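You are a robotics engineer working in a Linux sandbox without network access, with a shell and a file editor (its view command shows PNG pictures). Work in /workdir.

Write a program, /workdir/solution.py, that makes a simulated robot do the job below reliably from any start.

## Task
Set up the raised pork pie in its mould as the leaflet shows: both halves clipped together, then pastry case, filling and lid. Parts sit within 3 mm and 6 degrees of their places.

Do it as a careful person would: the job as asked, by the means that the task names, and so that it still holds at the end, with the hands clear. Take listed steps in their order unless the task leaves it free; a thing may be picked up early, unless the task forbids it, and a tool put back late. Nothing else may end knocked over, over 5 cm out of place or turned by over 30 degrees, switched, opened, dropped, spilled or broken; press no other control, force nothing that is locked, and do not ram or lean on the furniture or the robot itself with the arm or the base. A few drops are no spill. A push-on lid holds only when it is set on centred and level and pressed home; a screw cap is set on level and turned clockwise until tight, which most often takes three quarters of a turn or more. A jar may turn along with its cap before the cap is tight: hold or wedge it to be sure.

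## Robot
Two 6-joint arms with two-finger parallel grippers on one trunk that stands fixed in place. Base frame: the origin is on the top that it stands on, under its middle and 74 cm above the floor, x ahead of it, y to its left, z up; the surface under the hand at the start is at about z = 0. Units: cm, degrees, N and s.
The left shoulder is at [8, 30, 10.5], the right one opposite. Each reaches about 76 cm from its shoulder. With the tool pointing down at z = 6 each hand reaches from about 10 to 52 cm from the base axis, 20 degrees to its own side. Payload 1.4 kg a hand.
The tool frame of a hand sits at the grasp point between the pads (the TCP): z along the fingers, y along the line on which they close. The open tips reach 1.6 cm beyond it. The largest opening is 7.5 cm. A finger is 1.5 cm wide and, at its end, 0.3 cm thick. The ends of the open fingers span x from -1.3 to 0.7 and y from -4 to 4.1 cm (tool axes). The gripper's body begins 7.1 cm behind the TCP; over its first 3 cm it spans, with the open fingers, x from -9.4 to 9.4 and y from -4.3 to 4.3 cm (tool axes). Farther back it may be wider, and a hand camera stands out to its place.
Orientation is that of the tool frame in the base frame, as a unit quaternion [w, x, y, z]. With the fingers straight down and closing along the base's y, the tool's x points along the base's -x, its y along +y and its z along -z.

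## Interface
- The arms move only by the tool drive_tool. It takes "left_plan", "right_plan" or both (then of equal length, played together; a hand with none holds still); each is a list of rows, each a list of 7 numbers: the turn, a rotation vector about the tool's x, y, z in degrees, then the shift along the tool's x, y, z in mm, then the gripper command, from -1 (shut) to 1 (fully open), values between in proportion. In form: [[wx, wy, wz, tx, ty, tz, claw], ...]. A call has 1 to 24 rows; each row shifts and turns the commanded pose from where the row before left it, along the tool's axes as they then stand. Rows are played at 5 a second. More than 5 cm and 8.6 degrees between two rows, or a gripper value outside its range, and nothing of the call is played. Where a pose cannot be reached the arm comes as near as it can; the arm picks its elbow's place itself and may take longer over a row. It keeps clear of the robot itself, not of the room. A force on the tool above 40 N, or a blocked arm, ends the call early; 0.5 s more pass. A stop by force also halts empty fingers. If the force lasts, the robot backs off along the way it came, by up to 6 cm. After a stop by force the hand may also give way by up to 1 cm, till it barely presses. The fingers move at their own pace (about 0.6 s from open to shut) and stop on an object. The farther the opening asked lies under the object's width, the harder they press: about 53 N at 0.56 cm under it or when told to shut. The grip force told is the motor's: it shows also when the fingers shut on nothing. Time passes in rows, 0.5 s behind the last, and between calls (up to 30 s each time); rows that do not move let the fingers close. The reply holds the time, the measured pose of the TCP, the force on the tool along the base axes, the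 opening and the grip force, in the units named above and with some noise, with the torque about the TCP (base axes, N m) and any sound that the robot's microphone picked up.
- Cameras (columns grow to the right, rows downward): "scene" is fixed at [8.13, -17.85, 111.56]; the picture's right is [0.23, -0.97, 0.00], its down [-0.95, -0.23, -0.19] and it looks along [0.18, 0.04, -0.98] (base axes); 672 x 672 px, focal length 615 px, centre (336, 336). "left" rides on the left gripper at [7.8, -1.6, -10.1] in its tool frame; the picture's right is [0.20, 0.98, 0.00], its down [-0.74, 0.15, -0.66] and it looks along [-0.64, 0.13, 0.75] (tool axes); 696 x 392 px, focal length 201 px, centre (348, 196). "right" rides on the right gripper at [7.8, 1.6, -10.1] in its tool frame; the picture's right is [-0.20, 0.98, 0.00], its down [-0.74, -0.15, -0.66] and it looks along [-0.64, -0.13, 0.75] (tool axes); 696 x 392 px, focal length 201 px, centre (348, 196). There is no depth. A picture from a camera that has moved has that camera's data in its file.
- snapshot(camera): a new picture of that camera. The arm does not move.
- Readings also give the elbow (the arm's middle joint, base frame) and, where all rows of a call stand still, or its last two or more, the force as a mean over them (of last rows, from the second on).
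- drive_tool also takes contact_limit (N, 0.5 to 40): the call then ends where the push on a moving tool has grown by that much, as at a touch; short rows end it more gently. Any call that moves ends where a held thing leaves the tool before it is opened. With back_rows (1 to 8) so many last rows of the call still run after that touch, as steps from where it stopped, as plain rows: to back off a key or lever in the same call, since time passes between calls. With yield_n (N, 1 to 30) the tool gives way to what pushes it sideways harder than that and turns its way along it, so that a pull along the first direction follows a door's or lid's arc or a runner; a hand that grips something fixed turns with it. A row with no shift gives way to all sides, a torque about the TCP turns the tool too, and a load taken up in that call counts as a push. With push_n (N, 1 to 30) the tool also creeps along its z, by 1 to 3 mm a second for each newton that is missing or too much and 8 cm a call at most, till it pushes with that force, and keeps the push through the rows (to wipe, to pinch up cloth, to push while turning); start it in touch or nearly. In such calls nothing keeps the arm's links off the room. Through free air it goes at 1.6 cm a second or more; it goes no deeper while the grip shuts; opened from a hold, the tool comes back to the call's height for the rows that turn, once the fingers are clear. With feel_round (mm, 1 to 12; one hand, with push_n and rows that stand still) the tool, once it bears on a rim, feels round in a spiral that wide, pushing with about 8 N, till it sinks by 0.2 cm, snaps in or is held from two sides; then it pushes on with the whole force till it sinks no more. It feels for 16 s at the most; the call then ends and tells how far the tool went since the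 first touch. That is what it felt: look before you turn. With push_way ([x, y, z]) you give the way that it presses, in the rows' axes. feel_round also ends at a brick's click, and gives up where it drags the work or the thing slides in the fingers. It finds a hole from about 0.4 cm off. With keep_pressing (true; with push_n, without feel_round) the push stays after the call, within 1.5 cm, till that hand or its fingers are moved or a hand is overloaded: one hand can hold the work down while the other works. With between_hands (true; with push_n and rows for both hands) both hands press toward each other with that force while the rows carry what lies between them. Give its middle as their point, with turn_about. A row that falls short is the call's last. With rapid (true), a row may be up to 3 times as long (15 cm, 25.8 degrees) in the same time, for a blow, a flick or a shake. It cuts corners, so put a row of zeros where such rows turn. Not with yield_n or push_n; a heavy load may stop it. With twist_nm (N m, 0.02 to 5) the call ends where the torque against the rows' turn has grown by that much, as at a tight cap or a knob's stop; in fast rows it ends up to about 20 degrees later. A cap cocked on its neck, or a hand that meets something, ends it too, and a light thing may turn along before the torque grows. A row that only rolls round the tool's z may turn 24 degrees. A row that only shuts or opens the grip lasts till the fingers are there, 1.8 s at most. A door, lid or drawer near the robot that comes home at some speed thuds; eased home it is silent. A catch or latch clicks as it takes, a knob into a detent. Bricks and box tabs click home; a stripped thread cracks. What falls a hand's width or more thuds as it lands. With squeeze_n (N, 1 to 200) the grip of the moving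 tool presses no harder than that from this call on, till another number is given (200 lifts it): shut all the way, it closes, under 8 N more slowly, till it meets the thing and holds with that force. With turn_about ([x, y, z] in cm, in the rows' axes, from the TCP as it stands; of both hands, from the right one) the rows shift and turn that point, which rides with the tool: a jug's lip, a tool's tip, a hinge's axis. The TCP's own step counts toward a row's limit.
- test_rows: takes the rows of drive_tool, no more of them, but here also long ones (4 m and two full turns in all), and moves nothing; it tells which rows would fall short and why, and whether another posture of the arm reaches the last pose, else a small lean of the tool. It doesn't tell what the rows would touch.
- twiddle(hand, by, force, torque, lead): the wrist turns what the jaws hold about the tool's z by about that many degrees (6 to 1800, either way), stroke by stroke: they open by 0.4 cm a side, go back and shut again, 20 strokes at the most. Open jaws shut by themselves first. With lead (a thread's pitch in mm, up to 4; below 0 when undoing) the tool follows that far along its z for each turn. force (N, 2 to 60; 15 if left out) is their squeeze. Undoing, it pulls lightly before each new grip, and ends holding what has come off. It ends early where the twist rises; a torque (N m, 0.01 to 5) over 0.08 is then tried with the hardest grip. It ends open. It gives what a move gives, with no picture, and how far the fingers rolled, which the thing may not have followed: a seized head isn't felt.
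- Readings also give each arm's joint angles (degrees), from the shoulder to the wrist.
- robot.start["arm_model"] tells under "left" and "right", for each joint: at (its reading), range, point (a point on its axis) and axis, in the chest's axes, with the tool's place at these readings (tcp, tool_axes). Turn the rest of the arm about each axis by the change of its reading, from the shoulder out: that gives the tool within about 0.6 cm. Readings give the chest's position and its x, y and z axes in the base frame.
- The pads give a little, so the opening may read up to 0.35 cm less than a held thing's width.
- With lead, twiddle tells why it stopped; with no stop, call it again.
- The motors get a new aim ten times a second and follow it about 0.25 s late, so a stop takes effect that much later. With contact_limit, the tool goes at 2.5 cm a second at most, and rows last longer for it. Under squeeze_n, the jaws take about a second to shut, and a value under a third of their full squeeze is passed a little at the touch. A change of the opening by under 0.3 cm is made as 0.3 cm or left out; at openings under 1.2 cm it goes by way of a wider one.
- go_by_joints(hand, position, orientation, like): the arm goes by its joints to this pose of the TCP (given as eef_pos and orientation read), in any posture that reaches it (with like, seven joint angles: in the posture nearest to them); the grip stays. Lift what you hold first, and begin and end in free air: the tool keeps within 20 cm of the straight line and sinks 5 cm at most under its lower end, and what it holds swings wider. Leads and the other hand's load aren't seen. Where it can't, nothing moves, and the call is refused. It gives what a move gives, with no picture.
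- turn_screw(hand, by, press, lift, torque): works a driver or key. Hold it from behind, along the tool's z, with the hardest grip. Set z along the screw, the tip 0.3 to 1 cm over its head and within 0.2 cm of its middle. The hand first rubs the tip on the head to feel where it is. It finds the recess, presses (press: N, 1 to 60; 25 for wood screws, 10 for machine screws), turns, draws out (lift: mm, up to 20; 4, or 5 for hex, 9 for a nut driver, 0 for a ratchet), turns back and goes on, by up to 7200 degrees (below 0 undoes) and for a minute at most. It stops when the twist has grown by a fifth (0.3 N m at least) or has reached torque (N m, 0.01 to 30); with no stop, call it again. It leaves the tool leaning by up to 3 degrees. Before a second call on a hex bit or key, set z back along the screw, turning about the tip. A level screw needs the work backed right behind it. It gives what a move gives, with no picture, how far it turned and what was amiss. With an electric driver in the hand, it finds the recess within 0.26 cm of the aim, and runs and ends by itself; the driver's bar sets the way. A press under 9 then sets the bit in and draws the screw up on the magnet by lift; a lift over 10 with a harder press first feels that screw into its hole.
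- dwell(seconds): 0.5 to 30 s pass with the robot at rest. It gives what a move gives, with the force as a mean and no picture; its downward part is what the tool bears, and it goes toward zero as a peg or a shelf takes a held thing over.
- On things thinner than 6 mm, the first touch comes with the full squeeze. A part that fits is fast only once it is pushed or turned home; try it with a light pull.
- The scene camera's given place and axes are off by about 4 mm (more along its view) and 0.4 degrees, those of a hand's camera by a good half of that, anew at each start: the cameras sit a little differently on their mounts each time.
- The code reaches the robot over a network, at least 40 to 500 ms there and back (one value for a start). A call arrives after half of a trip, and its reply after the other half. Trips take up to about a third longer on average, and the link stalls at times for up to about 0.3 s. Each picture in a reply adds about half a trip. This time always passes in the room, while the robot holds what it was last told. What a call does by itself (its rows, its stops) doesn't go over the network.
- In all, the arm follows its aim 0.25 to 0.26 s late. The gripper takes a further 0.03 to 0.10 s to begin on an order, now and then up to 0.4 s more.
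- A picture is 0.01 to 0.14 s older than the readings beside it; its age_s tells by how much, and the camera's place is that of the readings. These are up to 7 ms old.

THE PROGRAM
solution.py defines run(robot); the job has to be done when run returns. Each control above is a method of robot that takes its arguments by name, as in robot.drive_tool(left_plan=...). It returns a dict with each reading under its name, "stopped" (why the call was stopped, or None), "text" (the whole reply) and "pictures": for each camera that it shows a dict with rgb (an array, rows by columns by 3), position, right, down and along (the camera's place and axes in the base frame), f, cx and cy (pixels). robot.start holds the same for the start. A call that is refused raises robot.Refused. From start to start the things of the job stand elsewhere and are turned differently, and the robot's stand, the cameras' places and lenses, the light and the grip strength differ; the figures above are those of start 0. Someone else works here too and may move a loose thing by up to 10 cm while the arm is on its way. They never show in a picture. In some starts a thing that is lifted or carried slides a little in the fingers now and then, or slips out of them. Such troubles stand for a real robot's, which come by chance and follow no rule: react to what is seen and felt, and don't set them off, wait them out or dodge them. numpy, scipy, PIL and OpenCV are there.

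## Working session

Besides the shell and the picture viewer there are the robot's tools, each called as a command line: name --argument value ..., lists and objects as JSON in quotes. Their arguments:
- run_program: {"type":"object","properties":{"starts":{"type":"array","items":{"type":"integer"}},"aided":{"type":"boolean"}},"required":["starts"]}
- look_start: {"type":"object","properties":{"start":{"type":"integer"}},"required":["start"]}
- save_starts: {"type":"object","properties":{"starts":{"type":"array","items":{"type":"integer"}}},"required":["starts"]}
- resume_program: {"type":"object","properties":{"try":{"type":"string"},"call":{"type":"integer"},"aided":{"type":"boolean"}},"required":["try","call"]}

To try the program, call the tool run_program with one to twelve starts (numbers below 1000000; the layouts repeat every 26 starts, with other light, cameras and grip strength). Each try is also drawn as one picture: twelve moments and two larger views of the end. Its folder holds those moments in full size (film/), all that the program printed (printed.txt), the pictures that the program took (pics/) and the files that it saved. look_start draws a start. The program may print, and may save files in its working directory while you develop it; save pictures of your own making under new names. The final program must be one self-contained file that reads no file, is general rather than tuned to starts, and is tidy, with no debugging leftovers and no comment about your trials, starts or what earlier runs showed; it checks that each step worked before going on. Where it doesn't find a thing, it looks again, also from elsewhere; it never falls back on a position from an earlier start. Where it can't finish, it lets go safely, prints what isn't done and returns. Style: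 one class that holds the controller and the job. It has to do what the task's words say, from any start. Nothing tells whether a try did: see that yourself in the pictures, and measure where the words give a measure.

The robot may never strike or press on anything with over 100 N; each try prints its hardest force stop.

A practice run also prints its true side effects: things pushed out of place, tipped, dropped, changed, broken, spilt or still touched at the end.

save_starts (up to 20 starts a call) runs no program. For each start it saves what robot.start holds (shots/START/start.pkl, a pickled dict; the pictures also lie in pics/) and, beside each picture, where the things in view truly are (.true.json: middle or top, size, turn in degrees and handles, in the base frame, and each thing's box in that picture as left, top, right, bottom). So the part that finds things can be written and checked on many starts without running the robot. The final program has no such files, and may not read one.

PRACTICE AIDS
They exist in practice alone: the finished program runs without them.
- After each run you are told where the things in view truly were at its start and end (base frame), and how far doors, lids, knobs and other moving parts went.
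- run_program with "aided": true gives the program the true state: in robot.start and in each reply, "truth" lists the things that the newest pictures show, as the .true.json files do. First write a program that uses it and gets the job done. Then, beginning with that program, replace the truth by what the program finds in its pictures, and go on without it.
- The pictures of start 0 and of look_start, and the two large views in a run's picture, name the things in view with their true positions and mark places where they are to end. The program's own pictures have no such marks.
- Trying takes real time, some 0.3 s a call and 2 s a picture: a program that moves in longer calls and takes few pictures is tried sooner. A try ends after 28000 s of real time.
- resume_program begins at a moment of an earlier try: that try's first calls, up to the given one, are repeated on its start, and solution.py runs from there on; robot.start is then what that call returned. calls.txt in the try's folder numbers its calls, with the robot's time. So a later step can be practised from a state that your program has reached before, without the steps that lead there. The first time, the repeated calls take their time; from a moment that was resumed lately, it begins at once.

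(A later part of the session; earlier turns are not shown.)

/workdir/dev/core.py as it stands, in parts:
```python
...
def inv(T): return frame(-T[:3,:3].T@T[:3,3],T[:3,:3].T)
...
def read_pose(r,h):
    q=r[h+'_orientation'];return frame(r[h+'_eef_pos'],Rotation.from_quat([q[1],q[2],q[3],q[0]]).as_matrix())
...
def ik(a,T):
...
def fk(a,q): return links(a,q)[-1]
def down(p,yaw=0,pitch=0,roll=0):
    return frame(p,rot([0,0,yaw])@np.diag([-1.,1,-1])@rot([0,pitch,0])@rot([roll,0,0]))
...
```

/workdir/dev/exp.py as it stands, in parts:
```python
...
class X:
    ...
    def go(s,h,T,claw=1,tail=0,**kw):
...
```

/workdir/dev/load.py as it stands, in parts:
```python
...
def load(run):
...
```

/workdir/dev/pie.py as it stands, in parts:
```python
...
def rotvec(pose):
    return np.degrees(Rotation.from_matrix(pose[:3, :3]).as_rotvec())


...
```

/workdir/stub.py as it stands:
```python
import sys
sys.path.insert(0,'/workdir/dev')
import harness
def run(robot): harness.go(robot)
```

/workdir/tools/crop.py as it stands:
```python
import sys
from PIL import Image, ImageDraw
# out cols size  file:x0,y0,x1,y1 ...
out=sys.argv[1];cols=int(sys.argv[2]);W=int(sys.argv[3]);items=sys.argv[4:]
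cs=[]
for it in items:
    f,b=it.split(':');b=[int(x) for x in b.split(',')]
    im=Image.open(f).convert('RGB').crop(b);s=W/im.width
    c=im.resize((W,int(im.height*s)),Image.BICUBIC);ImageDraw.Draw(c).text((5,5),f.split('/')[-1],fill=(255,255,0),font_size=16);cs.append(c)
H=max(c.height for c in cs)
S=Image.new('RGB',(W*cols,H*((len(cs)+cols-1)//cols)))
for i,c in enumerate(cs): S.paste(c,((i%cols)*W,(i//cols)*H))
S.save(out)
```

run_program --starts '[4]' --aided true

```text
start 4: the program ran to its end; ended at 750 s after 255 calls; force stops 1, the hardest at 43 N; side effects: gm clip1 is still touched; picture: runs/012_start4/film.png
truly, at the start (base frame, cm): mould half middle [23.5, -9.3, 4.1], turned 1.0 degrees; mould half middle [44.3, -23.1, 4.1], turned -96.0 degrees; mould clip middle [24.5, -19.0, 4.3], turned -90.0 degrees; mould clip middle [24.5, -45.0, 4.3], turned -90.0 degrees; pastry case middle [45.4, -40.5, 4.3], turned -109.0 degrees; pork filling middle [23.6, -33.6, 3.6], turned -139.0 degrees; pastry lid middle [33.5, -52.0, 3.7], turned -90.0 degrees; mould base middle [34.0, -32.0, 1.9], turned -90.0 degrees; red prep board middle [34.0, -32.0, 1.8], turned -90.0 degrees
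truly, at the end (base frame, cm): mould half middle [35.2, -32.6, 4.4], turned -85.0 degrees; mould half middle [31.7, -33.0, 4.4], turned 95.0 degrees; mould clip middle [32.9, -26.5, 4.6], turned 95.0 degrees; mould clip middle [33.7, -36.5, 9.7], turned -84.0 degrees; pastry case middle [45.4, -40.5, 4.3], turned -109.0 degrees; pork filling middle [23.6, -33.6, 3.6], turned -139.0 degrees; pastry lid middle [33.5, -52.0, 3.7], turned -90.0 degrees; mould base middle [33.3, -32.8, 1.9], turned -88.0 degrees; red prep board middle [34.0, -32.0, 1.8], turned -90.0 degrees; pork pie leaflet middle [64.4, -32.0, 13.3], turned -91.0 degrees
FAILED Setback('a move was stopped: stopped in row 3 (right hand): the force on the tool passed its limit at 43 N (the readings are from after the stop); the commanded pose is now the measured one')
```

```bash
cd /workdir/runs/012_start4; cut -c1-260 dev.log | head -170
```

```text
  2  stock
  3  glide r 2 [  1.3  -56.59  16.5 ] miss [0.13 0.03 0.05] F [0.7 0.9 0.1]
  4  glide l 2 [ 1.3  56.59 16.5 ] miss [-0.05  0.01 -0.07] F [-0.3 -1.3 -0.9]
  5  stock
  5  take half right 2.0 [-0.68 3.20 4.58|0.0 -10.0 0.0]  [ 51.   4. 114.  55.   8.  51.]
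  7  glide r 2 [22.83 -7.23 12.08] miss [-0.02 -0.04 -0.03] F [-0.1 -0.7 -0.7]
  8  look r fix [-0.54  0.8   0.09] 1.0 brd 0.75
  8  inspect half 0.58 [-21.11 -10.58 1.67|0.2 -0.7 89.9] (array([-0.11,  0.08,  0.16]), -1.07021836415052, (1, 0))
  8  take half right 2.0 [-0.68 3.20 4.58|0.0 -10.0 0.0]  [ 52.   4. 114.  56.   9.  52.]
  9  glide r 1 [22.65 -7.08  9.22] miss [ 0.06 -0.09 -0.15] F [-0.5 -1.6  0.4]
 10  look r fix [ 0.02 -0.03  0.03] 0.2 brd 0.69 half 0.55/0.8[-21.14 -10.58 1.63|0.3 -0.4 90.1]
 11  glide r 1 [22.66 -7.09  6.2 ] miss [-0.08 -0.15 -0.11] F [ 0.  -0.5  0.2]
 12  settle 0.18 -> 0.10 (0.15) in 1 sag [ 0.    0.    0.   -0.05  0.    0.  ]
 13  look r fix [ 0.09 -0.09  0.  ] 0.3 brd 0.65 half 0.53/0.8[-21.15 -10.57 1.65|0.6 -0.2 89.8]
 14  fingers 0 -> 0.26 59.8 N
 15  glide r 1 [22.71 -7.16  9.02] miss [-0.14 -0.29 -0.19] F [ 0.3 -0.3 -1.5]
 16  look r fix [-0.06  0.08  0.  ] 0.2 brd 0.66 held 0.55 d[-0.01 -0.05 0.06|-1.5 -0.1 -0.4] at [-20.74 -10.91 3.14|-1.1 -1.3 90.0] F[ 0.3 -0.3 -1.5] w0.26
 18  glide r 1 [ 37.99 -30.77   8.32] miss [-0.31 -0.27 -0.22] F [ 0.1  0.1 -0.9]
 19  look r fix [-0.39  0.04  0.21] 0.6 brd 0.88 held 0.45 d[0.00 0.00 0.00|0.0 0.0 0.0] at [-0.07 0.06 2.39|-1.0 4.3 -1.0] F[ 0.1  0.1 -0.9] w0.23 base 0.66/0.9[-0.05 0.04 1.53|0.1 -0.3 0.2]
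 20  glide r 1 [ 37.95 -30.71   7.03] miss [-0.09  0.03 -0.17] F [ 0.1 -0.1 -0.2]
 21  look r fix [-0.04 -0.04 -0.02] 0.1 brd 0.87 held 0.46 d[-0.03 -0.01 0.02|-0.4 0.2 0.0] at [0.01 0.62 0.96|-0.9 0.6 -0.3] F[ 0.1 -0.1 -0.2] w0.23 base 0.71/0.9[-0.09 0.05 1.53|0.1 -0.3 0.4]
 27  settle 0.32 -> 0.11 (0.08) in 6 sag [ 0.    0.04 -0.01 -0.04 -0.07 -0.05]
 28  look r fix [0.03 0.06 0.02] 0.2 brd 0.87 held 0.48 d[0.01 -0.00 0.04|-0.5 -0.3 0.1] at [-0.07 0.40 0.60|-1.3 0.3 0.2] F[-0.5  0.  -1. ] w0.23 base 0.65/0.9[-0.05 0.00 1.53|0.1 -0.3 0.4]
 29  look r fix [0.01 0.   0.  ] 0.0 brd 0.87 held 0.49 d[0.01 -0.00 0.04|-0.5 -0.3 0.1] at [-0.07 0.40 0.60|-1.3 0.3 0.2] F[-0.5  0.  -1. ] w0.23 base 0.66/0.9[-0.05 0.01 1.53|0.1 -0.3 0.4]
 35  settle 0.43 -> 0.04 (0.05) in 6 sag [ 0.   -0.03  0.07  0.08 -0.05 -0.05]
 36  look r fix [ 0.05  0.04 -0.01] 0.2 brd 0.87 held 0.48 d[0.01 -0.02 0.04|-0.5 0.1 0.1] at [-0.11 0.36 0.49|-0.3 0.4 -0.8] F[-1.5 -0.1 -2. ] w0.25 base 0.68/0.9[-0.01 -0.35 1.53|0.1 -0.3 1.1]
 42  settle 0.46 -> 0.09 (0.05) in 6 sag [ 0.    0.08  0.   -0.02 -0.14 -0.19]
 43  look r fix [ 0.01  0.04 -0.02] 0.2 brd 0.88 held 0.47 d[0.01 -0.02 0.04|-0.5 0.0 0.1] at [-0.09 0.22 0.47|-0.9 0.4 -0.6] F[ 1.4 -0.3  0.7] w0.25 base 0.68/0.9[0.07 -0.65 1.53|0.1 -0.3 1.8]
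 49  settle 0.30 -> 0.13 (0.05) in 6 sag [-0.44  0.15  0.13 -0.12 -0.19 -0.5 ]
 50  look r fix [0.02 0.01 0.  ] 0.2 brd 0.87 held 0.46 d[0.01 -0.02 0.03|-0.5 0.0 0.1] at [0.00 0.31 0.57|0.2 0.2 -0.5] F[ 0.2  0.4 -1.1] w0.25 base 0.71/0.9[0.12 -0.83 1.53|0.1 -0.3 2.3]
 51  settle 0.37 -> 0.04 (0.05) in 1 sag [-0.44  0.23  0.13 -0.15 -0.19 -0.54]
 52  look r fix [0.   0.01 0.01] 0.2 brd 0.88 held 0.47 d[0.03 -0.02 0.04|-0.6 -0.1 0.1] at [0.01 0.04 0.46|-0.7 0.3 -0.3] F[-0.4 -0.6 -1.3] w0.25 base 0.69/0.9[0.11 -0.87 1.53|0.1 -0.3 2.4]
 58  settle 0.08 -> 0.08 (0.05) in 6 sag [-0.44  0.29 -0.03  0.14 -0.08 -0.43]
 59  look r fix [0.   0.01 0.01] 0.1 brd 0.86 held 0.48 d[0.02 -0.02 0.04|-0.6 -0.1 0.1] at [-0.07 0.21 0.59|-0.3 0.2 -0.3] F[-0.4 -0.2 -0.6] w0.25 base 0.69/0.9[0.11 -1.11 1.53|0.1 -0.3 2.4]
 60  settle 0.26 -> 0.04 (0.05) in 1 sag [-0.44  0.29  0.09  0.01 -0.12 -0.48]
 61  look r fix [0.   0.02 0.03] 0.1 brd 0.87 held 0.47 d[0.03 -0.02 0.03|-0.5 -0.0 0.1] at [-0.03 0.02 0.49|-0.5 0.1 -0.1] F[-0.6  0.3 -0.6] w0.25 base 0.68/0.9[0.16 -1.13 1.53|0.1 -0.3 2.4]
 62  fingers 1.45 -> 1.46 0.0 N
 63  glide r 1 [ 35.9  -30.74  10.42] miss [ 0.01 -0.02  0.18] F [ 0.2  0.  -1.2]
 64  look r fix [-0.12  0.    0.04] 0.5 brd 0.79 base 0.70/0.9[0.19 -1.26 1.53|0.1 -0.3 2.4] half 0.50/0.9[0.16 -1.22 1.93|-0.0 -0.0 2.6]
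 65  glide r 2 [  1.3  -56.59  16.5 ] miss [ 0.35 -0.14  0.28] F [ 0.7  0.2 -0.6]
 66  stock
 66  take half right 2.5 [0.68 3.20 4.58|15.7 -0.0 179.3]  [ 12.  30.  80.  67. -10. -73.]
 68  glide r 2 [ 45.77 -23.3   12.1 ] miss [0.06 0.15 0.25] F [-0.4  0.4 -0.1]
 69  look r fix [ 0.45 -0.91 -0.21] 0.4 brd 0.87
 69  inspect half 0.56 [-9.00 8.68 1.60|-0.2 0.9 -5.2] (array([ 0.03, -0.09,  0.1 ]), 0.7541810895924641, (1, 0))
 69  take half right 2.6 [0.68 3.20 4.58|15.7 -0.0 179.3]  [ 11.  30.  79.  68. -11. -74.]
 70  glide r 1 [ 45.8  -23.47   9.15] miss [0.01 0.14 0.07] F [ 0.1 -0.1  0.3]
 71  look r fix [-0.   -0.03 -0.05] 0.1 brd 0.85 half 0.54/0.9[-8.92 8.70 1.69|-0.4 0.8 -5.2]
 72  glide r 1 [ 45.82 -23.55   6.23] miss [0.2  0.07 0.44] F [-0.4  0.1  1. ]
 77  settle 0.30 -> 0.14 (0.15) in 5 sag [-0.44  0.26 -0.45 -0.13 -0.09 -0.48]
 78  look r fix [ 0.    0.   -0.03] 0.1 brd 0.81 half 0.54/0.8[-8.88 8.71 1.71|0.0 0.4 -5.2]
 79  fingers 0 -> 0.23 60.0 N
 80  glide r 1 [ 45.78 -23.49   9.44] miss [-0.19  0.02  0.07] F [-0.1 -0.9 -0.9]
 81  look r fix [ 0.   -0.    0.07] 0.1 brd 0.86 held 0.54 d[0.05 0.00 0.06|-0.9 -0.1 0.5] at [-8.59 10.02 3.48|-2.3 0.5 -6.9] F[-0.1 -0.9 -0.9] w0.23
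 84  glide r 3 [ 28.81 -31.16   8.66] miss [-0.25  0.05 -0.19] F [ 0.3  0.1 -0.4]
 85  look r fix [-0.16  0.38  0.21] 0.6 brd 0.81 held 0.55 d[0.06 0.00 0.07|-1.0 -0.2 0.6] at [-0.80 -1.09 2.43|-0.8 -0.1 -179.1] F[ 0.3  0.1 -0.4] w0.23 base 0.61/0.5[0.51 -1.32 1.53|0.1 -0.3 2.0] half 0.25/1.0[-0.34 0.11 0.40|-0.1 0.3 0.6]
 86  glide r 1 [ 28.82 -31.16   7.35] miss [-0.15  0.05 -0.2 ] F [ 0.4 -0.9 -0.3]
 87  look r fix [ 0.01  0.12 -0.03] 0.3 brd 0.80 held 0.54 d[0.06 0.00 0.07|-1.0 -0.1 0.6] at [-0.50 -0.92 0.83|-0.9 -1.4 -179.1] F[ 0.4 -0.9 -0.3] w0.23 base 0.61/0.5[0.47 -1.29 1.53|0.1 -0.3 2.0] half 0.37/1.0[-0.17 0.03 0.40|-0.1 0.3 0.0]
 88  glide r 1 [ 29.17 -31.23   6.8 ] miss [-0.15  0.07 -0.01] F [-0.3  0.  -0.9]
 93  settle 0.22 -> 0.06 (0.08) in 5 sag [-0.44  0.26 -0.45  0.23  0.07 -0.42]
 94  look r fix [-0.01  0.02  0.01] 0.1 brd 0.78 held 0.49 d[0.04 0.01 0.05|-0.5 -0.0 0.4] at [-0.07 -0.38 0.52|0.2 0.8 179.8] F[ 0.2 -0.4  2. ] w0.23 base 0.62/0.5[0.42 -1.28 1.53|0.1 -0.3 1.9] half 0.43/0.9[-0.03 0.04 0.41|-0.1 0.3 0.2]
 95  look r fix [ 0.03 -0.    0.01] 0.1 brd 0.80 held 0.51 d[0.04 0.01 0.04|-0.5 -0.1 0.4] at [-0.07 -0.38 0.51|0.2 1.1 179.8] F[ 0.2 -0.4  2. ] w0.23 base 0.63/0.5[0.42 -1.26 1.53|0.1 -0.3 2.0] half 0.43/0.9[-0.00 0.06 0.41|-0.1 0.3 0.2]
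101  settle 0.49 -> 0.08 (0.05) in 6 sag [-0.44  0.07 -0.45  0.24 -0.37 -0.54]
102  look r fix [0.09 0.05 0.04] 0.2 brd 0.79 held 0.49 d[0.03 0.03 0.03|-0.3 -0.0 0.3] at [-0.12 -0.03 0.55|-0.3 -0.7 -179.6] F[0.1 0.1 1.9] w0.23 base 0.63/0.5[0.41 -1.12 1.53|0.1 -0.3 1.8] half 0.45/0.7[0.08 0.01 0.41|-0.1 0.3 0.4]
108  settle 0.21 -> 0.12 (0.05) in 6 sag [-0.37  0.01 -0.65  1.38 -0.95 -0.67]
109  look r fix [-0.02  0.04  0.02] 0.2 brd 0.78 held 0.48 d[0.03 0.02 0.03|-0.5 -0.0 0.4] at [-0.01 -0.01 0.57|-0.7 -0.4 -179.6] F[-0.7  1.2  2.6] w0.23 base 0.62/0.5[0.42 -1.02 1.52|0.1 -0.3 1.9] half 0.47/0.6[0.10 0.01 0.41|-0.1 0.3 0.4]
115  settle 0.12 -> 0.14 (0.05) in 6 sag [-0.37 -0.2  -0.65  1.52 -1.23 -1.21]
116  look r fix [-0.02  0.04 -0.01] 0.1 brd 0.79 held 0.51 d[0.05 0.01 0.05|-0.6 -0.1 0.5] at [0.02 -0.08 0.57|-0.2 -0.5 -178.8] F[-0.2  1.1  2.4] w0.23 base 0.63/0.5[0.52 -0.89 1.52|0.1 -0.3 1.5] half 0.36/0.8[-0.02 -0.06 0.41|-0.1 0.3 1.2]
122  settle 0.07 -> 0.15 (0.05) in 6 sag [-0.37 -0.27 -0.78  1.66 -1.01 -0.58]
123  look r fix [ 0.01 -0.   -0.02] 0.2 brd 0.79 held 0.49 d[0.05 0.02 0.05|-0.6 -0.2 0.4] at [0.01 -0.02 0.58|0.4 -0.3 -179.3] F[ 0.2 -1.3  3.9] w0.23 base 0.64/0.5[0.51 -0.80 1.52|0.1 -0.3 1.6] half 0.44/0.8[0.03 0.01 0.42|-0.1 0.3 2.4]
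129  settle 0.24 -> 0.12 (0.05) in 6 sag [-0.23 -0.23 -0.85  1.62 -0.37 -0.73]
130  look r fix [-0.03  0.01 -0.  ] 0.2 brd 0.79 held 0.48 d[0.06 0.02 0.05|-0.5 -0.2 0.5] at [0.02 0.02 0.59|-0.0 0.1 -177.3] F[-0.8 -0.4  2. ] w0.23 base 0.64/0.5[0.56 -0.74 1.52|0.1 -0.3 1.4] half 0.40/0.8[-0.00 0.06 0.42|-0.1 0.3 3.0]
136  settle 0.09 -> 0.08 (0.05) in 6 sag [-0.23 -0.65 -0.85  1.92 -0.27 -0.8 ]
137  look r fix [-0.01  0.01 -0.  ] 0.3 brd 0.79 held 0.50 d[0.06 0.02 0.07|-0.6 -0.1 0.4] at [0.02 0.03 0.59|0.1 0.0 -177.1] F[-0.3  0.7  4.4] w0.23 base 0.64/0.5[0.58 -0.72 1.52|0.1 -0.3 1.3] half 0.40/0.8[-0.01 0.04 0.42|-0.1 0.3 3.0]
143  settle 0.07 -> 0.06 (0.05) in 6 sag [-0.23 -1.03 -0.85  1.99 -0.18 -0.95]
144  fingers 1.43 -> 1.44 0.0 N
145  glide r 1 [ 30.17 -31.6   10.82] miss [ 0.58 -0.14 -0.39] F [ 0.3 -0.6  0.4]
146  look r fix [-0.02  0.03 -0.05] 0.2 brd 0.81 base 0.74/0.5[0.61 -0.71 1.52|0.1 -0.3 1.6] half 0.42/0.8[-0.09 0.04 0.42|-0.1 0.3 2.2] half 0.49/0.9[0.59 -0.70 1.92|0.0 0.0 -175.8]
147  glide r 2 [  1.3  -56.59  16.5 ] miss [ 0.37 -0.76 -0.76] F [-0.7  0.1  0.9]
148  stock
148  take clip right 3.5 [0.61 -0.00 5.38|15.7 -0.0 179.3]  [ 34. -11. 126.  59.  -8. -57.]
150  glide r 1 [ 24.63 -19.02  12.89] miss [ 0.48  0.15 -0.51] F [ 0.5 -0.4 -0.6]
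151  look r fix [ 0.62 -0.16  0.  ] 0.7 brd 0.87
151  inspect clip 0.61 [-13.06 -9.54 1.48|0.1 0.2 1.0] (array([-0.04,  0.05, -0.02]), 1.0066740337660463, (0, 0))
151  take clip right 3.5 [0.61 -0.00 5.38|15.7 -0.0 179.3]  [ 34. -12. 127.  59.  -8. -57.]
152  glide r 1 [ 24.43 -19.     9.85] miss [ 0.42  0.15 -0.49] F [ 0.  -0.3  0. ]
155  settle 0.54 -> 0.09 (0.15) in 3 sag [-0.23 -0.28 -0.85  0.41 -0.11 -0.95]
156  look r fix [-0.01 -0.03 -0.01] 0.2 brd 0.86 clip 0.58/1.0[-13.08 -9.45 1.44|0.2 -0.0 -4.0]
157  glide r 1 [ 24.46 -18.96   6.82] miss [-0.21 -0.33 -0.37] F [-0.1 -1.3  0.4]
160  settle 0.47 -> 0.07 (0.15) in 3 sag [-0.23 -0.28 -0.5   0.41 -0.01 -0.96]
161  look r fix [-0.05  0.04 -0.03] 0.1 brd 0.77 clip 0.53/1.0[-13.07 -9.50 1.49|0.1 0.0 -1.4]
162  settle 0.21 -> 0.08 (0.15) in 1 sag [-0.23 -0.28 -0.5   0.45 -0.01 -0.76]
163  fingers 0 -> 1.13 59.5 N
164  glide r 1 [ 24.4  -18.92   9.79] miss [-0.1  -0.2  -0.04] F [-0.6  0.4 -1.7]
165  look r fix [ 0.01  0.04 -0.  ] 0.0 brd 0.83 held 0.49 d[-0.02 0.02 0.02|0.0 0.1 0.1] at [-13.76 -8.50 3.02|0.2 0.3 -3.5] F[-0.6  0.4 -1.7] w1.13
168  glide r 2 [ 32.83 -25.28  13.91] miss [ 0.23 -0.15 -0.3 ] F [ 1.6  0.  -0.1]
169  look r fix [-0.05  0.38  0.09] 0.4 brd 0.79 held 0.52 d[-0.04 0.02 0.04|0.1 0.1 -0.1] at [-6.49 -0.14 6.94|-1.0 -1.3 -178.5] F[ 1.6  0.  -0.1] w1.13 base 0.80/0.7[0.70 -0.71 1.52|0.1 -0.3 1.5] half 0.52/0.8[-0.19 0.32 0.42|-0.0 0.3 6.1] half 0.52/0.3[0.01
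170  glide r 1 [ 32.78 -25.33  12.9 ] miss [ 0.1  -0.12 -0.24] F [-0.5 -0.7 -0.7]
171  look r fix [-0.06  0.   -0.01] 0.2 brd 0.77 held 0.57 d[-0.04 0.02 0.03|0.1 0.1 -0.1] at [-6.08 -0.25 5.89|-0.3 -0.8 -176.5] F[-0.5 -0.7 -0.7] w1.13 base 0.78/0.7[0.71 -0.71 1.52|0.1 -0.3 1.7] half 0.54/0.7[-0.21 0.30 0.42|-0.0 0.3 6.0] half 0.58/0.3[0.03
176  settle 0.13 -> 0.04 (0.05) in 5 sag [-0.23 -0.28 -0.5   0.45 -0.16 -0.86]
177  look r fix [-0.01  0.02 -0.01] 0.2 brd 0.80 held 0.57 d[-0.03 0.03 0.04|0.2 0.0 0.1] at [-6.20 -0.31 5.90|-1.3 -0.5 -174.9] F[ 0.1 -0.2 -0.8] w1.13 base 0.77/0.7[0.71 -0.70 1.52|0.1 -0.3 1.6] half 0.55/0.7[-0.19 0.31 0.42|-0.0 0.3 6.3] half 0.57/0.3[0.01 
178  glide r 1 [ 32.75 -25.35  11.79] miss [ 0.25 -0.08 -0.06] F [ 0.8 -0.4  0.1]
179  look r fix [-0.   -0.09  0.03] 0.3 brd 0.82 held 0.59 d[-0.04 0.03 0.02|0.3 0.1 -0.1] at [-5.96 -0.03 4.99|-0.3 0.2 -176.9] F[ 0.8 -0.4  0.1] w1.13 base 0.78/0.7[0.66 -0.70 1.52|0.1 -0.3 1.7] half 0.48/0.7[-0.19 0.30 0.42|-0.0 0.3 6.0] half 0.51/0.3[0.02 
180  glide r 1 [ 32.74 -25.3    7.21] miss [ 0.14 -0.03 -0.05] F [-0.1 -0.4  1.1]
181  look r fix [-0.08 -0.02 -0.01] 0.1 brd 0.85 held 0.53 d[-0.03 0.04 0.02|0.3 0.1 -0.1] at [-6.15 -0.26 0.38|-0.4 -0.3 -176.0] F[-0.1 -0.4  1.1] w1.13 base 0.71/0.7[0.65 -0.70 1.52|0.1 -0.3 1.6] half 0.32/0.3[-0.15 0.20 0.42|-0.0 0.3 6.4] half 0.44/0.0[0.04
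186  settle 0.12 -> 0.03 (0.10) in 5 sag [-0.23 -0.28 -0.5  -0.08 -0.17 -0.57]
187  look r fix [0.04 0.03 0.  ] 0.3 brd 0.85 held 0.51 d[-0.03 0.05 0.02|0.4 0.1 -0.0] at [-6.23 -0.32 0.38|-0.7 -0.2 -175.9] F[-1.3 -1.1  0.4] w1.13 base 0.72/0.7[0.64 -0.70 1.52|0.1 -0.3 1.7] half 0.29/0.3[-0.13 0.17 0.42|-0.0 0.3 6.3] half 0.46/0.0[0.04 0.
188  fingers 2.33 -> 2.33 0.1 N
189  glide r 1 [ 32.71 -25.31  11.15] miss [-0.1  -0.02 -0.17] F [-0.1  0.  -0.7]
190  look r fix [ 0.02  0.   -0.01] 0.1 brd 0.85 base 0.77/0.7[0.68 -0.72 1.52|0.1 -0.3 1.6] half 0.57/0.4[-0.13 0.16 0.42|-0.1 0.3 5.1] half 0.46/0.2[-0.00 -0.00 0.40|-0.5 -0.1 -178.2] clip 0.57/1.0[-5.62 -1.21 1.92|0.0 -0.0 -174.4]
191  glide r 2 [  1.3  -56.59  16.5 ] miss [ 0.33 -0.08 -0.37] F [ 0.8  2.  -0.6]
192  stock
192  take clip right 2.7 [-0.61 0.00 5.38|0.0 -10.0 0.0]  [-38.  -8. 124.  58.   9.  51.]
193  glide r 2 [ 24.69 -43.83  12.88] miss [ 0.05  0.1  -0.19] F [-0.5 -0.2  0.4]
194  look r fix [-0.67 -0.05 -0.01] 0.3 brd 0.88
194  inspect clip 0.52 [13.05 -9.56 1.54|-0.7 -0.6 -2.7] (array([-0.03, -0.02,  0.04]), -2.660772298968567, (1, 0))
194  take clip right 2.8 [-0.61 0.00 5.38|0.0 -10.0 0.0]  [-39.  -7. 123.  58.   9.  53.]
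195  glide r 1 [ 24.55 -43.83   9.91] miss [ 0.01  0.1  -0.27] F [ 0.1 -0.4  0.8]
197  settle 0.18 -> 0.13 (0.15) in 2 sag [-0.23  0.21 -0.5  -0.08 -0.24 -0.57]
198  look r fix [ 0.    0.08 -0.01] 0.1 brd 0.84 clip 0.41/1.0[13.08 -9.57 1.54|-0.5 -0.6 -1.3]
199  glide r 1 [ 24.46 -43.85   6.91] miss [-0.19  0.09 -0.22] F [ 0.7 -0.3 -0.5]
200  settle 0.25 -> 0.14 (0.15) in 1 sag [-0.23  0.21 -0.41 -0.08 -0.24 -0.57]
201  look r fix [-0.03  0.06 -0.05] 0.2 brd 0.82 clip 0.42/0.9[13.07 -9.55 1.55|-0.1 -0.5 -0.8]
202  settle 0.21 -> 0.11 (0.15) in 1 sag [-0.23  0.21 -0.27 -0.08 -0.24 -0.57]
203  fingers 0 -> 1.12 60.0 N
204  glide r 1 [ 24.48 -43.84   9.68] miss [-0.09  0.09 -0.05] F [-0.2  0.5 -0.5]
205  look r fix [0.07 0.02 0.  ] 0.1 brd 0.84 held 0.38 d[0.02 -0.05 0.02|-0.4 0.0 0.0] at [12.01 -9.28 2.93|-1.3 0.5 -3.1] F[-0.2  0.5 -0.5] w1.12
206  glide r 4 [ 33.83 -37.52  13.74] miss [-0.07 -0.14 -0.09] F [-0.9  0.1 -0.9]
207  look r fix [ 0.28 -0.04 -0.08] 0.4 brd 0.85 held 0.49 d[0.03 -0.04 0.02|-0.2 -0.1 0.1] at [6.33 0.66 6.88|-0.1 0.1 3.0] F[-0.9  0.1 -0.9] w1.12 base 0.67/0.4[0.67 -0.74 1.52|0.1 -0.3 1.5] half 0.62/0.5[0.03 0.10 0.42|-0.1 0.3 3.6] half 0.76/0.5[0.15 -0.07
208  glide r 1 [ 33.78 -37.65  12.75] miss [-0.02  0.02 -0.04] F [ 0.   0.7 -0.6]
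209  look r fix [ 0.03  0.07 -0.02] 0.2 brd 0.85 held 0.59 d[0.00 0.00 0.00|0.0 0.0 0.0] at [8.86 0.30 5.55|-2.0 -18.9 3.3] F[ 0.   0.7 -0.6] w1.12 base 0.71/0.4[0.69 -0.72 1.52|0.1 -0.3 1.5] half 0.61/0.5[0.02 0.11 0.42|-0.1 0.3 3.6] half 0.70/0.6[0.15 -0.07 
210  glide r 1 [ 33.76 -37.    13.79] miss [-0.08 -0.03 -0.04] F [-1.3  0.8 -1.2]
211  settle 0.13 -> 0.05 (0.05) in 1 sag [-0.23  0.21 -0.27  0.   -0.18 -0.57]
212  look r fix [ 0.1  -0.22 -0.03] 0.3 brd 0.87 held 0.65 d[0.00 0.00 0.00|0.0 0.0 0.0] at [5.38 0.60 5.73|1.2 12.6 3.8] F[-0.1  0.1 -0.7] w1.12 base 0.80/0.7[0.67 -0.67 1.52|0.1 -0.3 1.8] half 0.62/0.7[0.07 0.10 0.42|-0.1 0.3 3.6] half 0.59/0.7[0.15 -0.06 0.
213  glide r 1 [ 33.74 -36.79  13.73] miss [ 0.09 -0.13 -0.14] F [ 0.2 -0.3 -0.5]
219  settle 0.14 -> 0.13 (0.05) in 6 sag [-0.23  0.25 -0.27 -0.02 -0.27 -0.42]
220  look r fix [0.   0.05 0.  ] 0.4 brd 0.83 held 0.59 d[0.00 0.00 0.00|0.0 0.0 0.0] at [6.53 0.20 5.89|-1.4 0.2 2.2] F[ 0.7 -0.1 -1. ] w1.12 base 0.71/0.5[0.75 -0.67 1.52|0.1 -0.3 1.4] half 0.62/0.6[0.03 0.12 0.42|-0.1 0.3 3.2] half 0.72/0.6[0.13 -0.05 0.40|
226  settle 0.38 -> 0.07 (0.05) in 6 sag [-0.3   0.31 -0.19  0.2  -0.3  -0.37]
227  look r fix [-0.   -0.02  0.02] 0.1 brd 0.82 held 0.57 d[0.00 -0.01 -0.00|-0.1 0.0 0.0] at [6.28 0.32 5.94|-0.2 0.5 4.6] F[-0.4 -0.5 -0.3] w1.12 base 0.73/0.6[0.78 -0.65 1.52|0.1 -0.3 1.6] half 0.55/0.7[0.04 0.10 0.42|-0.0 0.3 3.8] half 0.63/0.7[0.14 -0.07
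233  settle 0.13 -> 0.07 (0.05) in 6 sag [-0.3   0.46 -0.19  0.12 -0.26  0.19]
234  look r fix [ 0.   -0.09 -0.  ] 0.2 brd 0.81 held 0.59 d[-0.02 0.00 -0.01|0.0 0.1 -0.0] at [6.29 0.44 5.97|-0.1 0.3 4.6] F[-1.3  0.1 -0.8] w1.12 base 0.74/0.6[0.79 -0.65 1.52|0.1 -0.3 1.5] half 0.58/0.6[0.01 0.11 0.42|-0.0 0.3 3.8] half 0.67/0.7[0.14 -0.06
237  settle 0.07 -> 0.04 (0.05) in 3 sag [-0.3   0.6  -0.19  0.23 -0.24 -0.11]
238  look r fix [ 0.05  0.06 -0.02] 0.2 brd 0.81 held 0.59 d[0.00 0.00 0.00|0.0 0.0 0.0] at [6.62 0.44 5.32|-1.0 3.2 2.7] F[ 0.   0.5 -0.5] w1.12 base 0.69/0.6[0.84 -0.65 1.52|0.1 -0.3 1.5] half 0.60/0.8[-0.01 0.13 0.42|-0.0 0.3 3.8] half 0.67/0.7[0.11 -0.04 0
242  settle 0.48 -> 0.04 (0.05) in 4 sag [-0.23  0.57 -0.3   0.13 -0.16 -0.28]
243  look r fix [-0.   -0.02  0.05] 0.1 brd 0.83 held 0.53 d[0.00 0.00 0.00|0.0 -0.0 -0.0] at [6.29 0.46 5.93|-0.2 0.6 3.2] F[-0.4 -0.2 -0.5] w1.12 base 0.72/0.6[0.82 -0.66 1.52|0.1 -0.3 1.4] half 0.60/0.8[0.03 0.12 0.42|-0.0 0.3 3.9] half 0.68/0.7[0.13 -0.05 
249  settle 0.06 -> 0.31 (0.05) in 6 sag [-0.23  0.69 -0.72  0.37 -0.26 -0.3 ]
250  glide r 1 [ 33.67 -35.73  13.25] miss [ 0.17 -0.02 -0.01] F [ 0.5 -0.4 -0.2]
251  look r fix [-0.02 -0.03 -0.02] 0.1 brd 0.81 held 0.51 d[-0.02 -0.01 -0.01|-0.0 0.1 -0.0] at [6.29 0.60 4.93|0.2 0.5 3.5] F[ 0.5 -0.4 -0.2] w1.12 base 0.72/0.6[0.82 -0.65 1.52|0.1 -0.3 1.5] half 0.56/0.8[0.01 0.13 0.42|-0.0 0.3 4.0] half 0.65/0.7[0.14 -0.0
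252  glide r 1 [ 33.69 -35.73   8.66] miss [0.14 0.   3.35] F [-5.2 -0.2 21. ]
253  look r fix [-0.05 -0.    0.47] 0.9 brd 0.82 held 0.47 d[-0.01 -0.01 -0.00|-0.0 0.0 -0.1] at [6.38 1.04 4.29|4.7 -1.3 3.6] F[-5.2 -0.2 21. ] w1.12 base 0.57/0.6[0.85 -0.62 1.52|0.1 -0.3 1.7] half 0.43/0.7[-0.07 -0.01 0.42|-0.0 0.3 3.9] half 0.40/0.8[0.11 -
255  Traceback (most recent call last):
  File "/workdir/dev/harness.py", line 72, in go
    try:main(m) if main else m.run()
                             ~~~~~^^
  File "/workdir/dev/pie.py", line 1351, in run
    self.seat(take.hand, take.seat)
    ~~~~~~~~~^^^^^^^^^^^^^^^^^^^^^^
  File "/workdir/dev/pie.py", line 1323, in seat
    self.settle(hand, tool(sort.drop), 0.1)
    ~~~~~~~~~~~^^^^^^^^^^^^^^^^^^^^^^^^^^^^
  File "/workdir/dev/harness.py", line 60, in settle
    a=norm(s.misses(hand,hand.pose,goal)).max();n=len(s.robot.calls);super().settle(hand,goal,tol)
                                                                     ~~~~~~~~~~~~~~^^^^^^^^^^^^^^^
  File "/workdir/dev/pie.py", line 1004, in settle
    self.play(hand, self.in_small_steps(hand, [aim, *(aim + np.outer(shake, swing)), aim]))
    ~~~~~~~~~^^^^^^^^^^^^^^^^^^^^^^^^^^^^^^^^^^^^^^^^^^^^^^^^^^^^^^^^^^^^^^^^^^^^^^^^^^^^^^
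  File "/workdir/dev/harness.py", line 67, in play
    super().play(hand,aims,**k)
    ~~~~~~~~~~~~^^^^^^^^^^^^^^^
  File "/workdir/dev/pie.py", line 940, in play
```

```bash
cd /workdir; cat > solution.py <<'E'
import sys
sys.path.insert(0,'/workdir/dev')
from exp import *
def run(robot):
    x=X(robot);R='right';a=x.arms[R]
    T=down([34,-30,13],70,-15)
    x.go(R,down([39,-29,14]));x.go(R,T)
    rng=np.random.default_rng(0);out={};sg=np.array([1,1,-1,1,1,1.])
    def play(Q,claw=1):
        P=[x.cmd[R]]+[fk(a,q) for q in Q]
        rows=[list(rotvec(inv(A)@B))+list((inv(A)@B)[:3,3]*10)+[claw] for A,B in zip(P,P[1:])]
        x.r=robot.drive_tool(right_plan=rows);x.cmd[R]=P[-1]
        return ik(a,read_pose(x.r,R))
    q0=ik(a,T);tr=[]
    for u in list(np.arange(0,2.41,.1))+list(np.arange(2.3,-.5,-.1)):
        q=q0+u*sg;tr.append(np.r_[u,(play([q])-q0)*sg])
    out['ramp']=np.array(tr)
    for n in (1,3,8):
        E=[]
        for k in range(10):
            q=q0+rng.normal(0,.25,6)
            E.append((play([q-2.2*sg]*3+[q-2.2*sg*(1-(i+1)/n) for i in range(n)])-q)*sg)
        print(n,np.mean(E,0),np.std(E,0))
    # short pulses from rest
    tr=[];q=play([q0]*3);aim=q0.copy()
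    for amp in [.6,.8,1,1.2,1.4,1.6,1.8,2.0]:
        for s in (1,1,-1,-1):
            aim=q.copy();q2=play([aim,aim+s*amp*sg,aim,aim]);tr.append(np.r_[s*amp,(q2-q)*sg]);q=q2
    out['pulse']=np.array(tr)
    pickle.dump(out,open('out.pkl','wb'))
E
```

```text
(no output)
```

run_program --starts '[30]'

```text
start 30: the program ran to its end; ended at 167 s after 118 calls; force stops 0; side effects: none; picture: runs/013_start30/film.png
truly, at the start (base frame, cm): mould half middle [23.5, -9.3, 4.1], turned 1.0 degrees; mould half middle [44.3, -23.1, 4.1], turned -96.0 degrees; mould clip middle [24.5, -19.0, 4.3], turned -90.0 degrees; mould clip middle [24.5, -45.0, 4.3], turned -90.0 degrees; pastry case middle [45.4, -40.5, 4.3], turned -109.0 degrees; pork filling middle [23.6, -33.6, 3.6], turned -139.0 degrees; pastry lid middle [33.5, -52.0, 3.7], turned -90.0 degrees; mould base middle [34.0, -32.0, 1.9], turned -90.0 degrees; red prep board middle [34.0, -32.0, 1.8], turned -90.0 degrees
truly, at the end (base frame, cm): mould half middle [23.5, -9.3, 4.1], turned 1.0 degrees; mould half middle [44.3, -23.1, 4.1], turned -96.0 degrees; mould clip middle [24.5, -19.0, 4.3], turned -90.0 degrees; mould clip middle [24.5, -45.0, 4.3], turned -90.0 degrees; pastry case middle [45.4, -40.5, 4.3], turned -109.0 degrees; pork filling middle [23.6, -33.6, 3.6], turned -139.0 degrees; mould base middle [34.0, -32.0, 1.9], turned -90.0 degrees; red prep board middle [34.0, -32.0, 1.8], turned -90.0 degrees; pork pie leaflet middle [64.4, -32.0, 13.3], turned -91.0 degrees
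1 [-0.27 -0.59 -0.71 -0.29 -0.14 -0.32] [0.09 0.15 0.22 0.16 0.11 0.14]
3 [-0.27 -0.37 -0.58 -0.33 -0.29 -0.5 ] [0.15 0.14 0.15 0.15 0.15 0.14]
8 [-0.21 -0.16 -0.24 -0.34 -0.26 -0.27] [0.14 0.23 0.22 0.08 0.11 0.19]
```

```bash
cd /workdir; python3 - <<'E'
import pickle,glob,numpy as np,cv2
o=pickle.load(open(sorted(glob.glob('runs/*_start30/out.pkl'))[-1],'rb'))
im=np.full((600,1500,3),255,np.uint8)
for j in range(6):
    r=o['ramp'];P=np.c_[(r[:,0]+.6)*75+j*250,290-(r[:,j+1]+.7)*85].astype(np.int32);cv2.polylines(im,[P],False,(200,0,0),1)
    for p in P:cv2.circle(im,tuple(map(int,p)),2,(0,0,200),-1)
    r=o['pulse'];cv2.line(im,(j*250,450),(j*250+240,450),(0,0,0))
    for k,p in enumerate(np.c_[r[:,0]*55+125+j*250,450-r[:,j+1]*90].astype(int)):cv2.circle(im,tuple(map(int,p)),3,(0,0,200) if k%2 else (0,160,0),-1)
cv2.imwrite('/tmp/a.png',im)
np.set_printoptions(precision=2,suppress=True);print(o['ramp'][6:22])
E
```

```text
[[0.6  0.69 0.41 0.35 0.26 0.79 0.64]
 [0.7  0.71 0.41 0.35 0.25 0.79 0.66]
 [0.8  0.75 0.39 0.33 0.24 0.79 0.71]
 [0.9  0.74 0.58 0.47 0.75 0.77 0.79]
 [1.   0.82 0.52 0.35 0.62 0.87 0.87]
 [1.1  0.82 0.54 0.4  0.64 0.87 0.87]
 [1.2  1.04 0.68 0.33 0.5  0.95 1.  ]
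 [1.3  1.04 0.98 0.71 0.83 0.98 0.96]
 [1.4  1.09 1.08 0.79 1.06 1.02 0.98]
 [1.5  1.17 1.18 0.91 1.18 1.08 0.89]
 [1.6  1.33 1.15 0.91 1.17 1.09 1.05]
 [1.7  1.63 1.27 0.83 1.12 1.57 1.8 ]
 [1.8  1.65 1.38 0.94 1.22 1.63 1.8 ]
 [1.9  1.68 1.38 1.   1.44 1.59 1.66]
 [2.   1.68 1.41 1.02 1.44 1.59 1.66]
 [2.1  1.64 1.47 1.08 1.51 1.5  1.61]]
```

View /tmp/a.png

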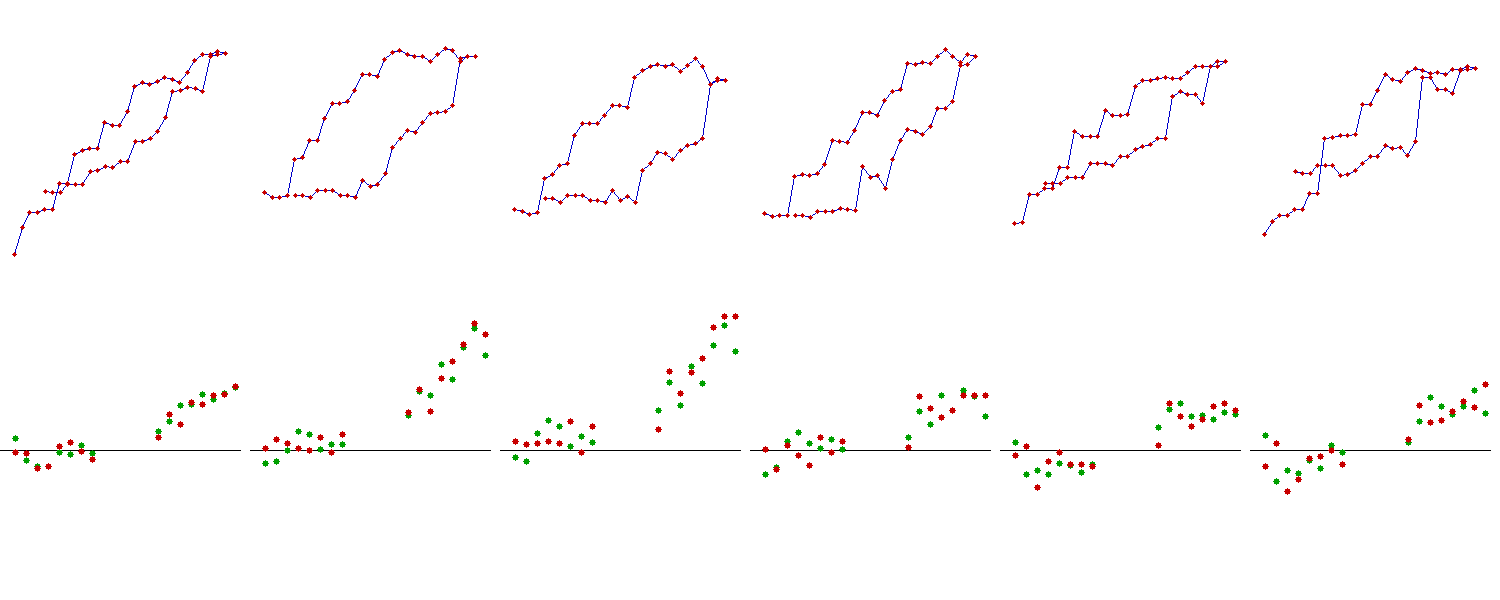

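```bash
cd /workdir; cp stub.py solution.py; cd runs/012_start4/ov; python3 ../../../tools/crop.py /tmp/a.png 3 620 019.jpg:380,0,1000,520 061.jpg:380,0,1000,520 137.jpg:380,0,1000,520 177.jpg:380,0,1000,520 209.jpg:380,0,1000,520 243.jpg:380,0,1000,520
```

```text
(no output)
```

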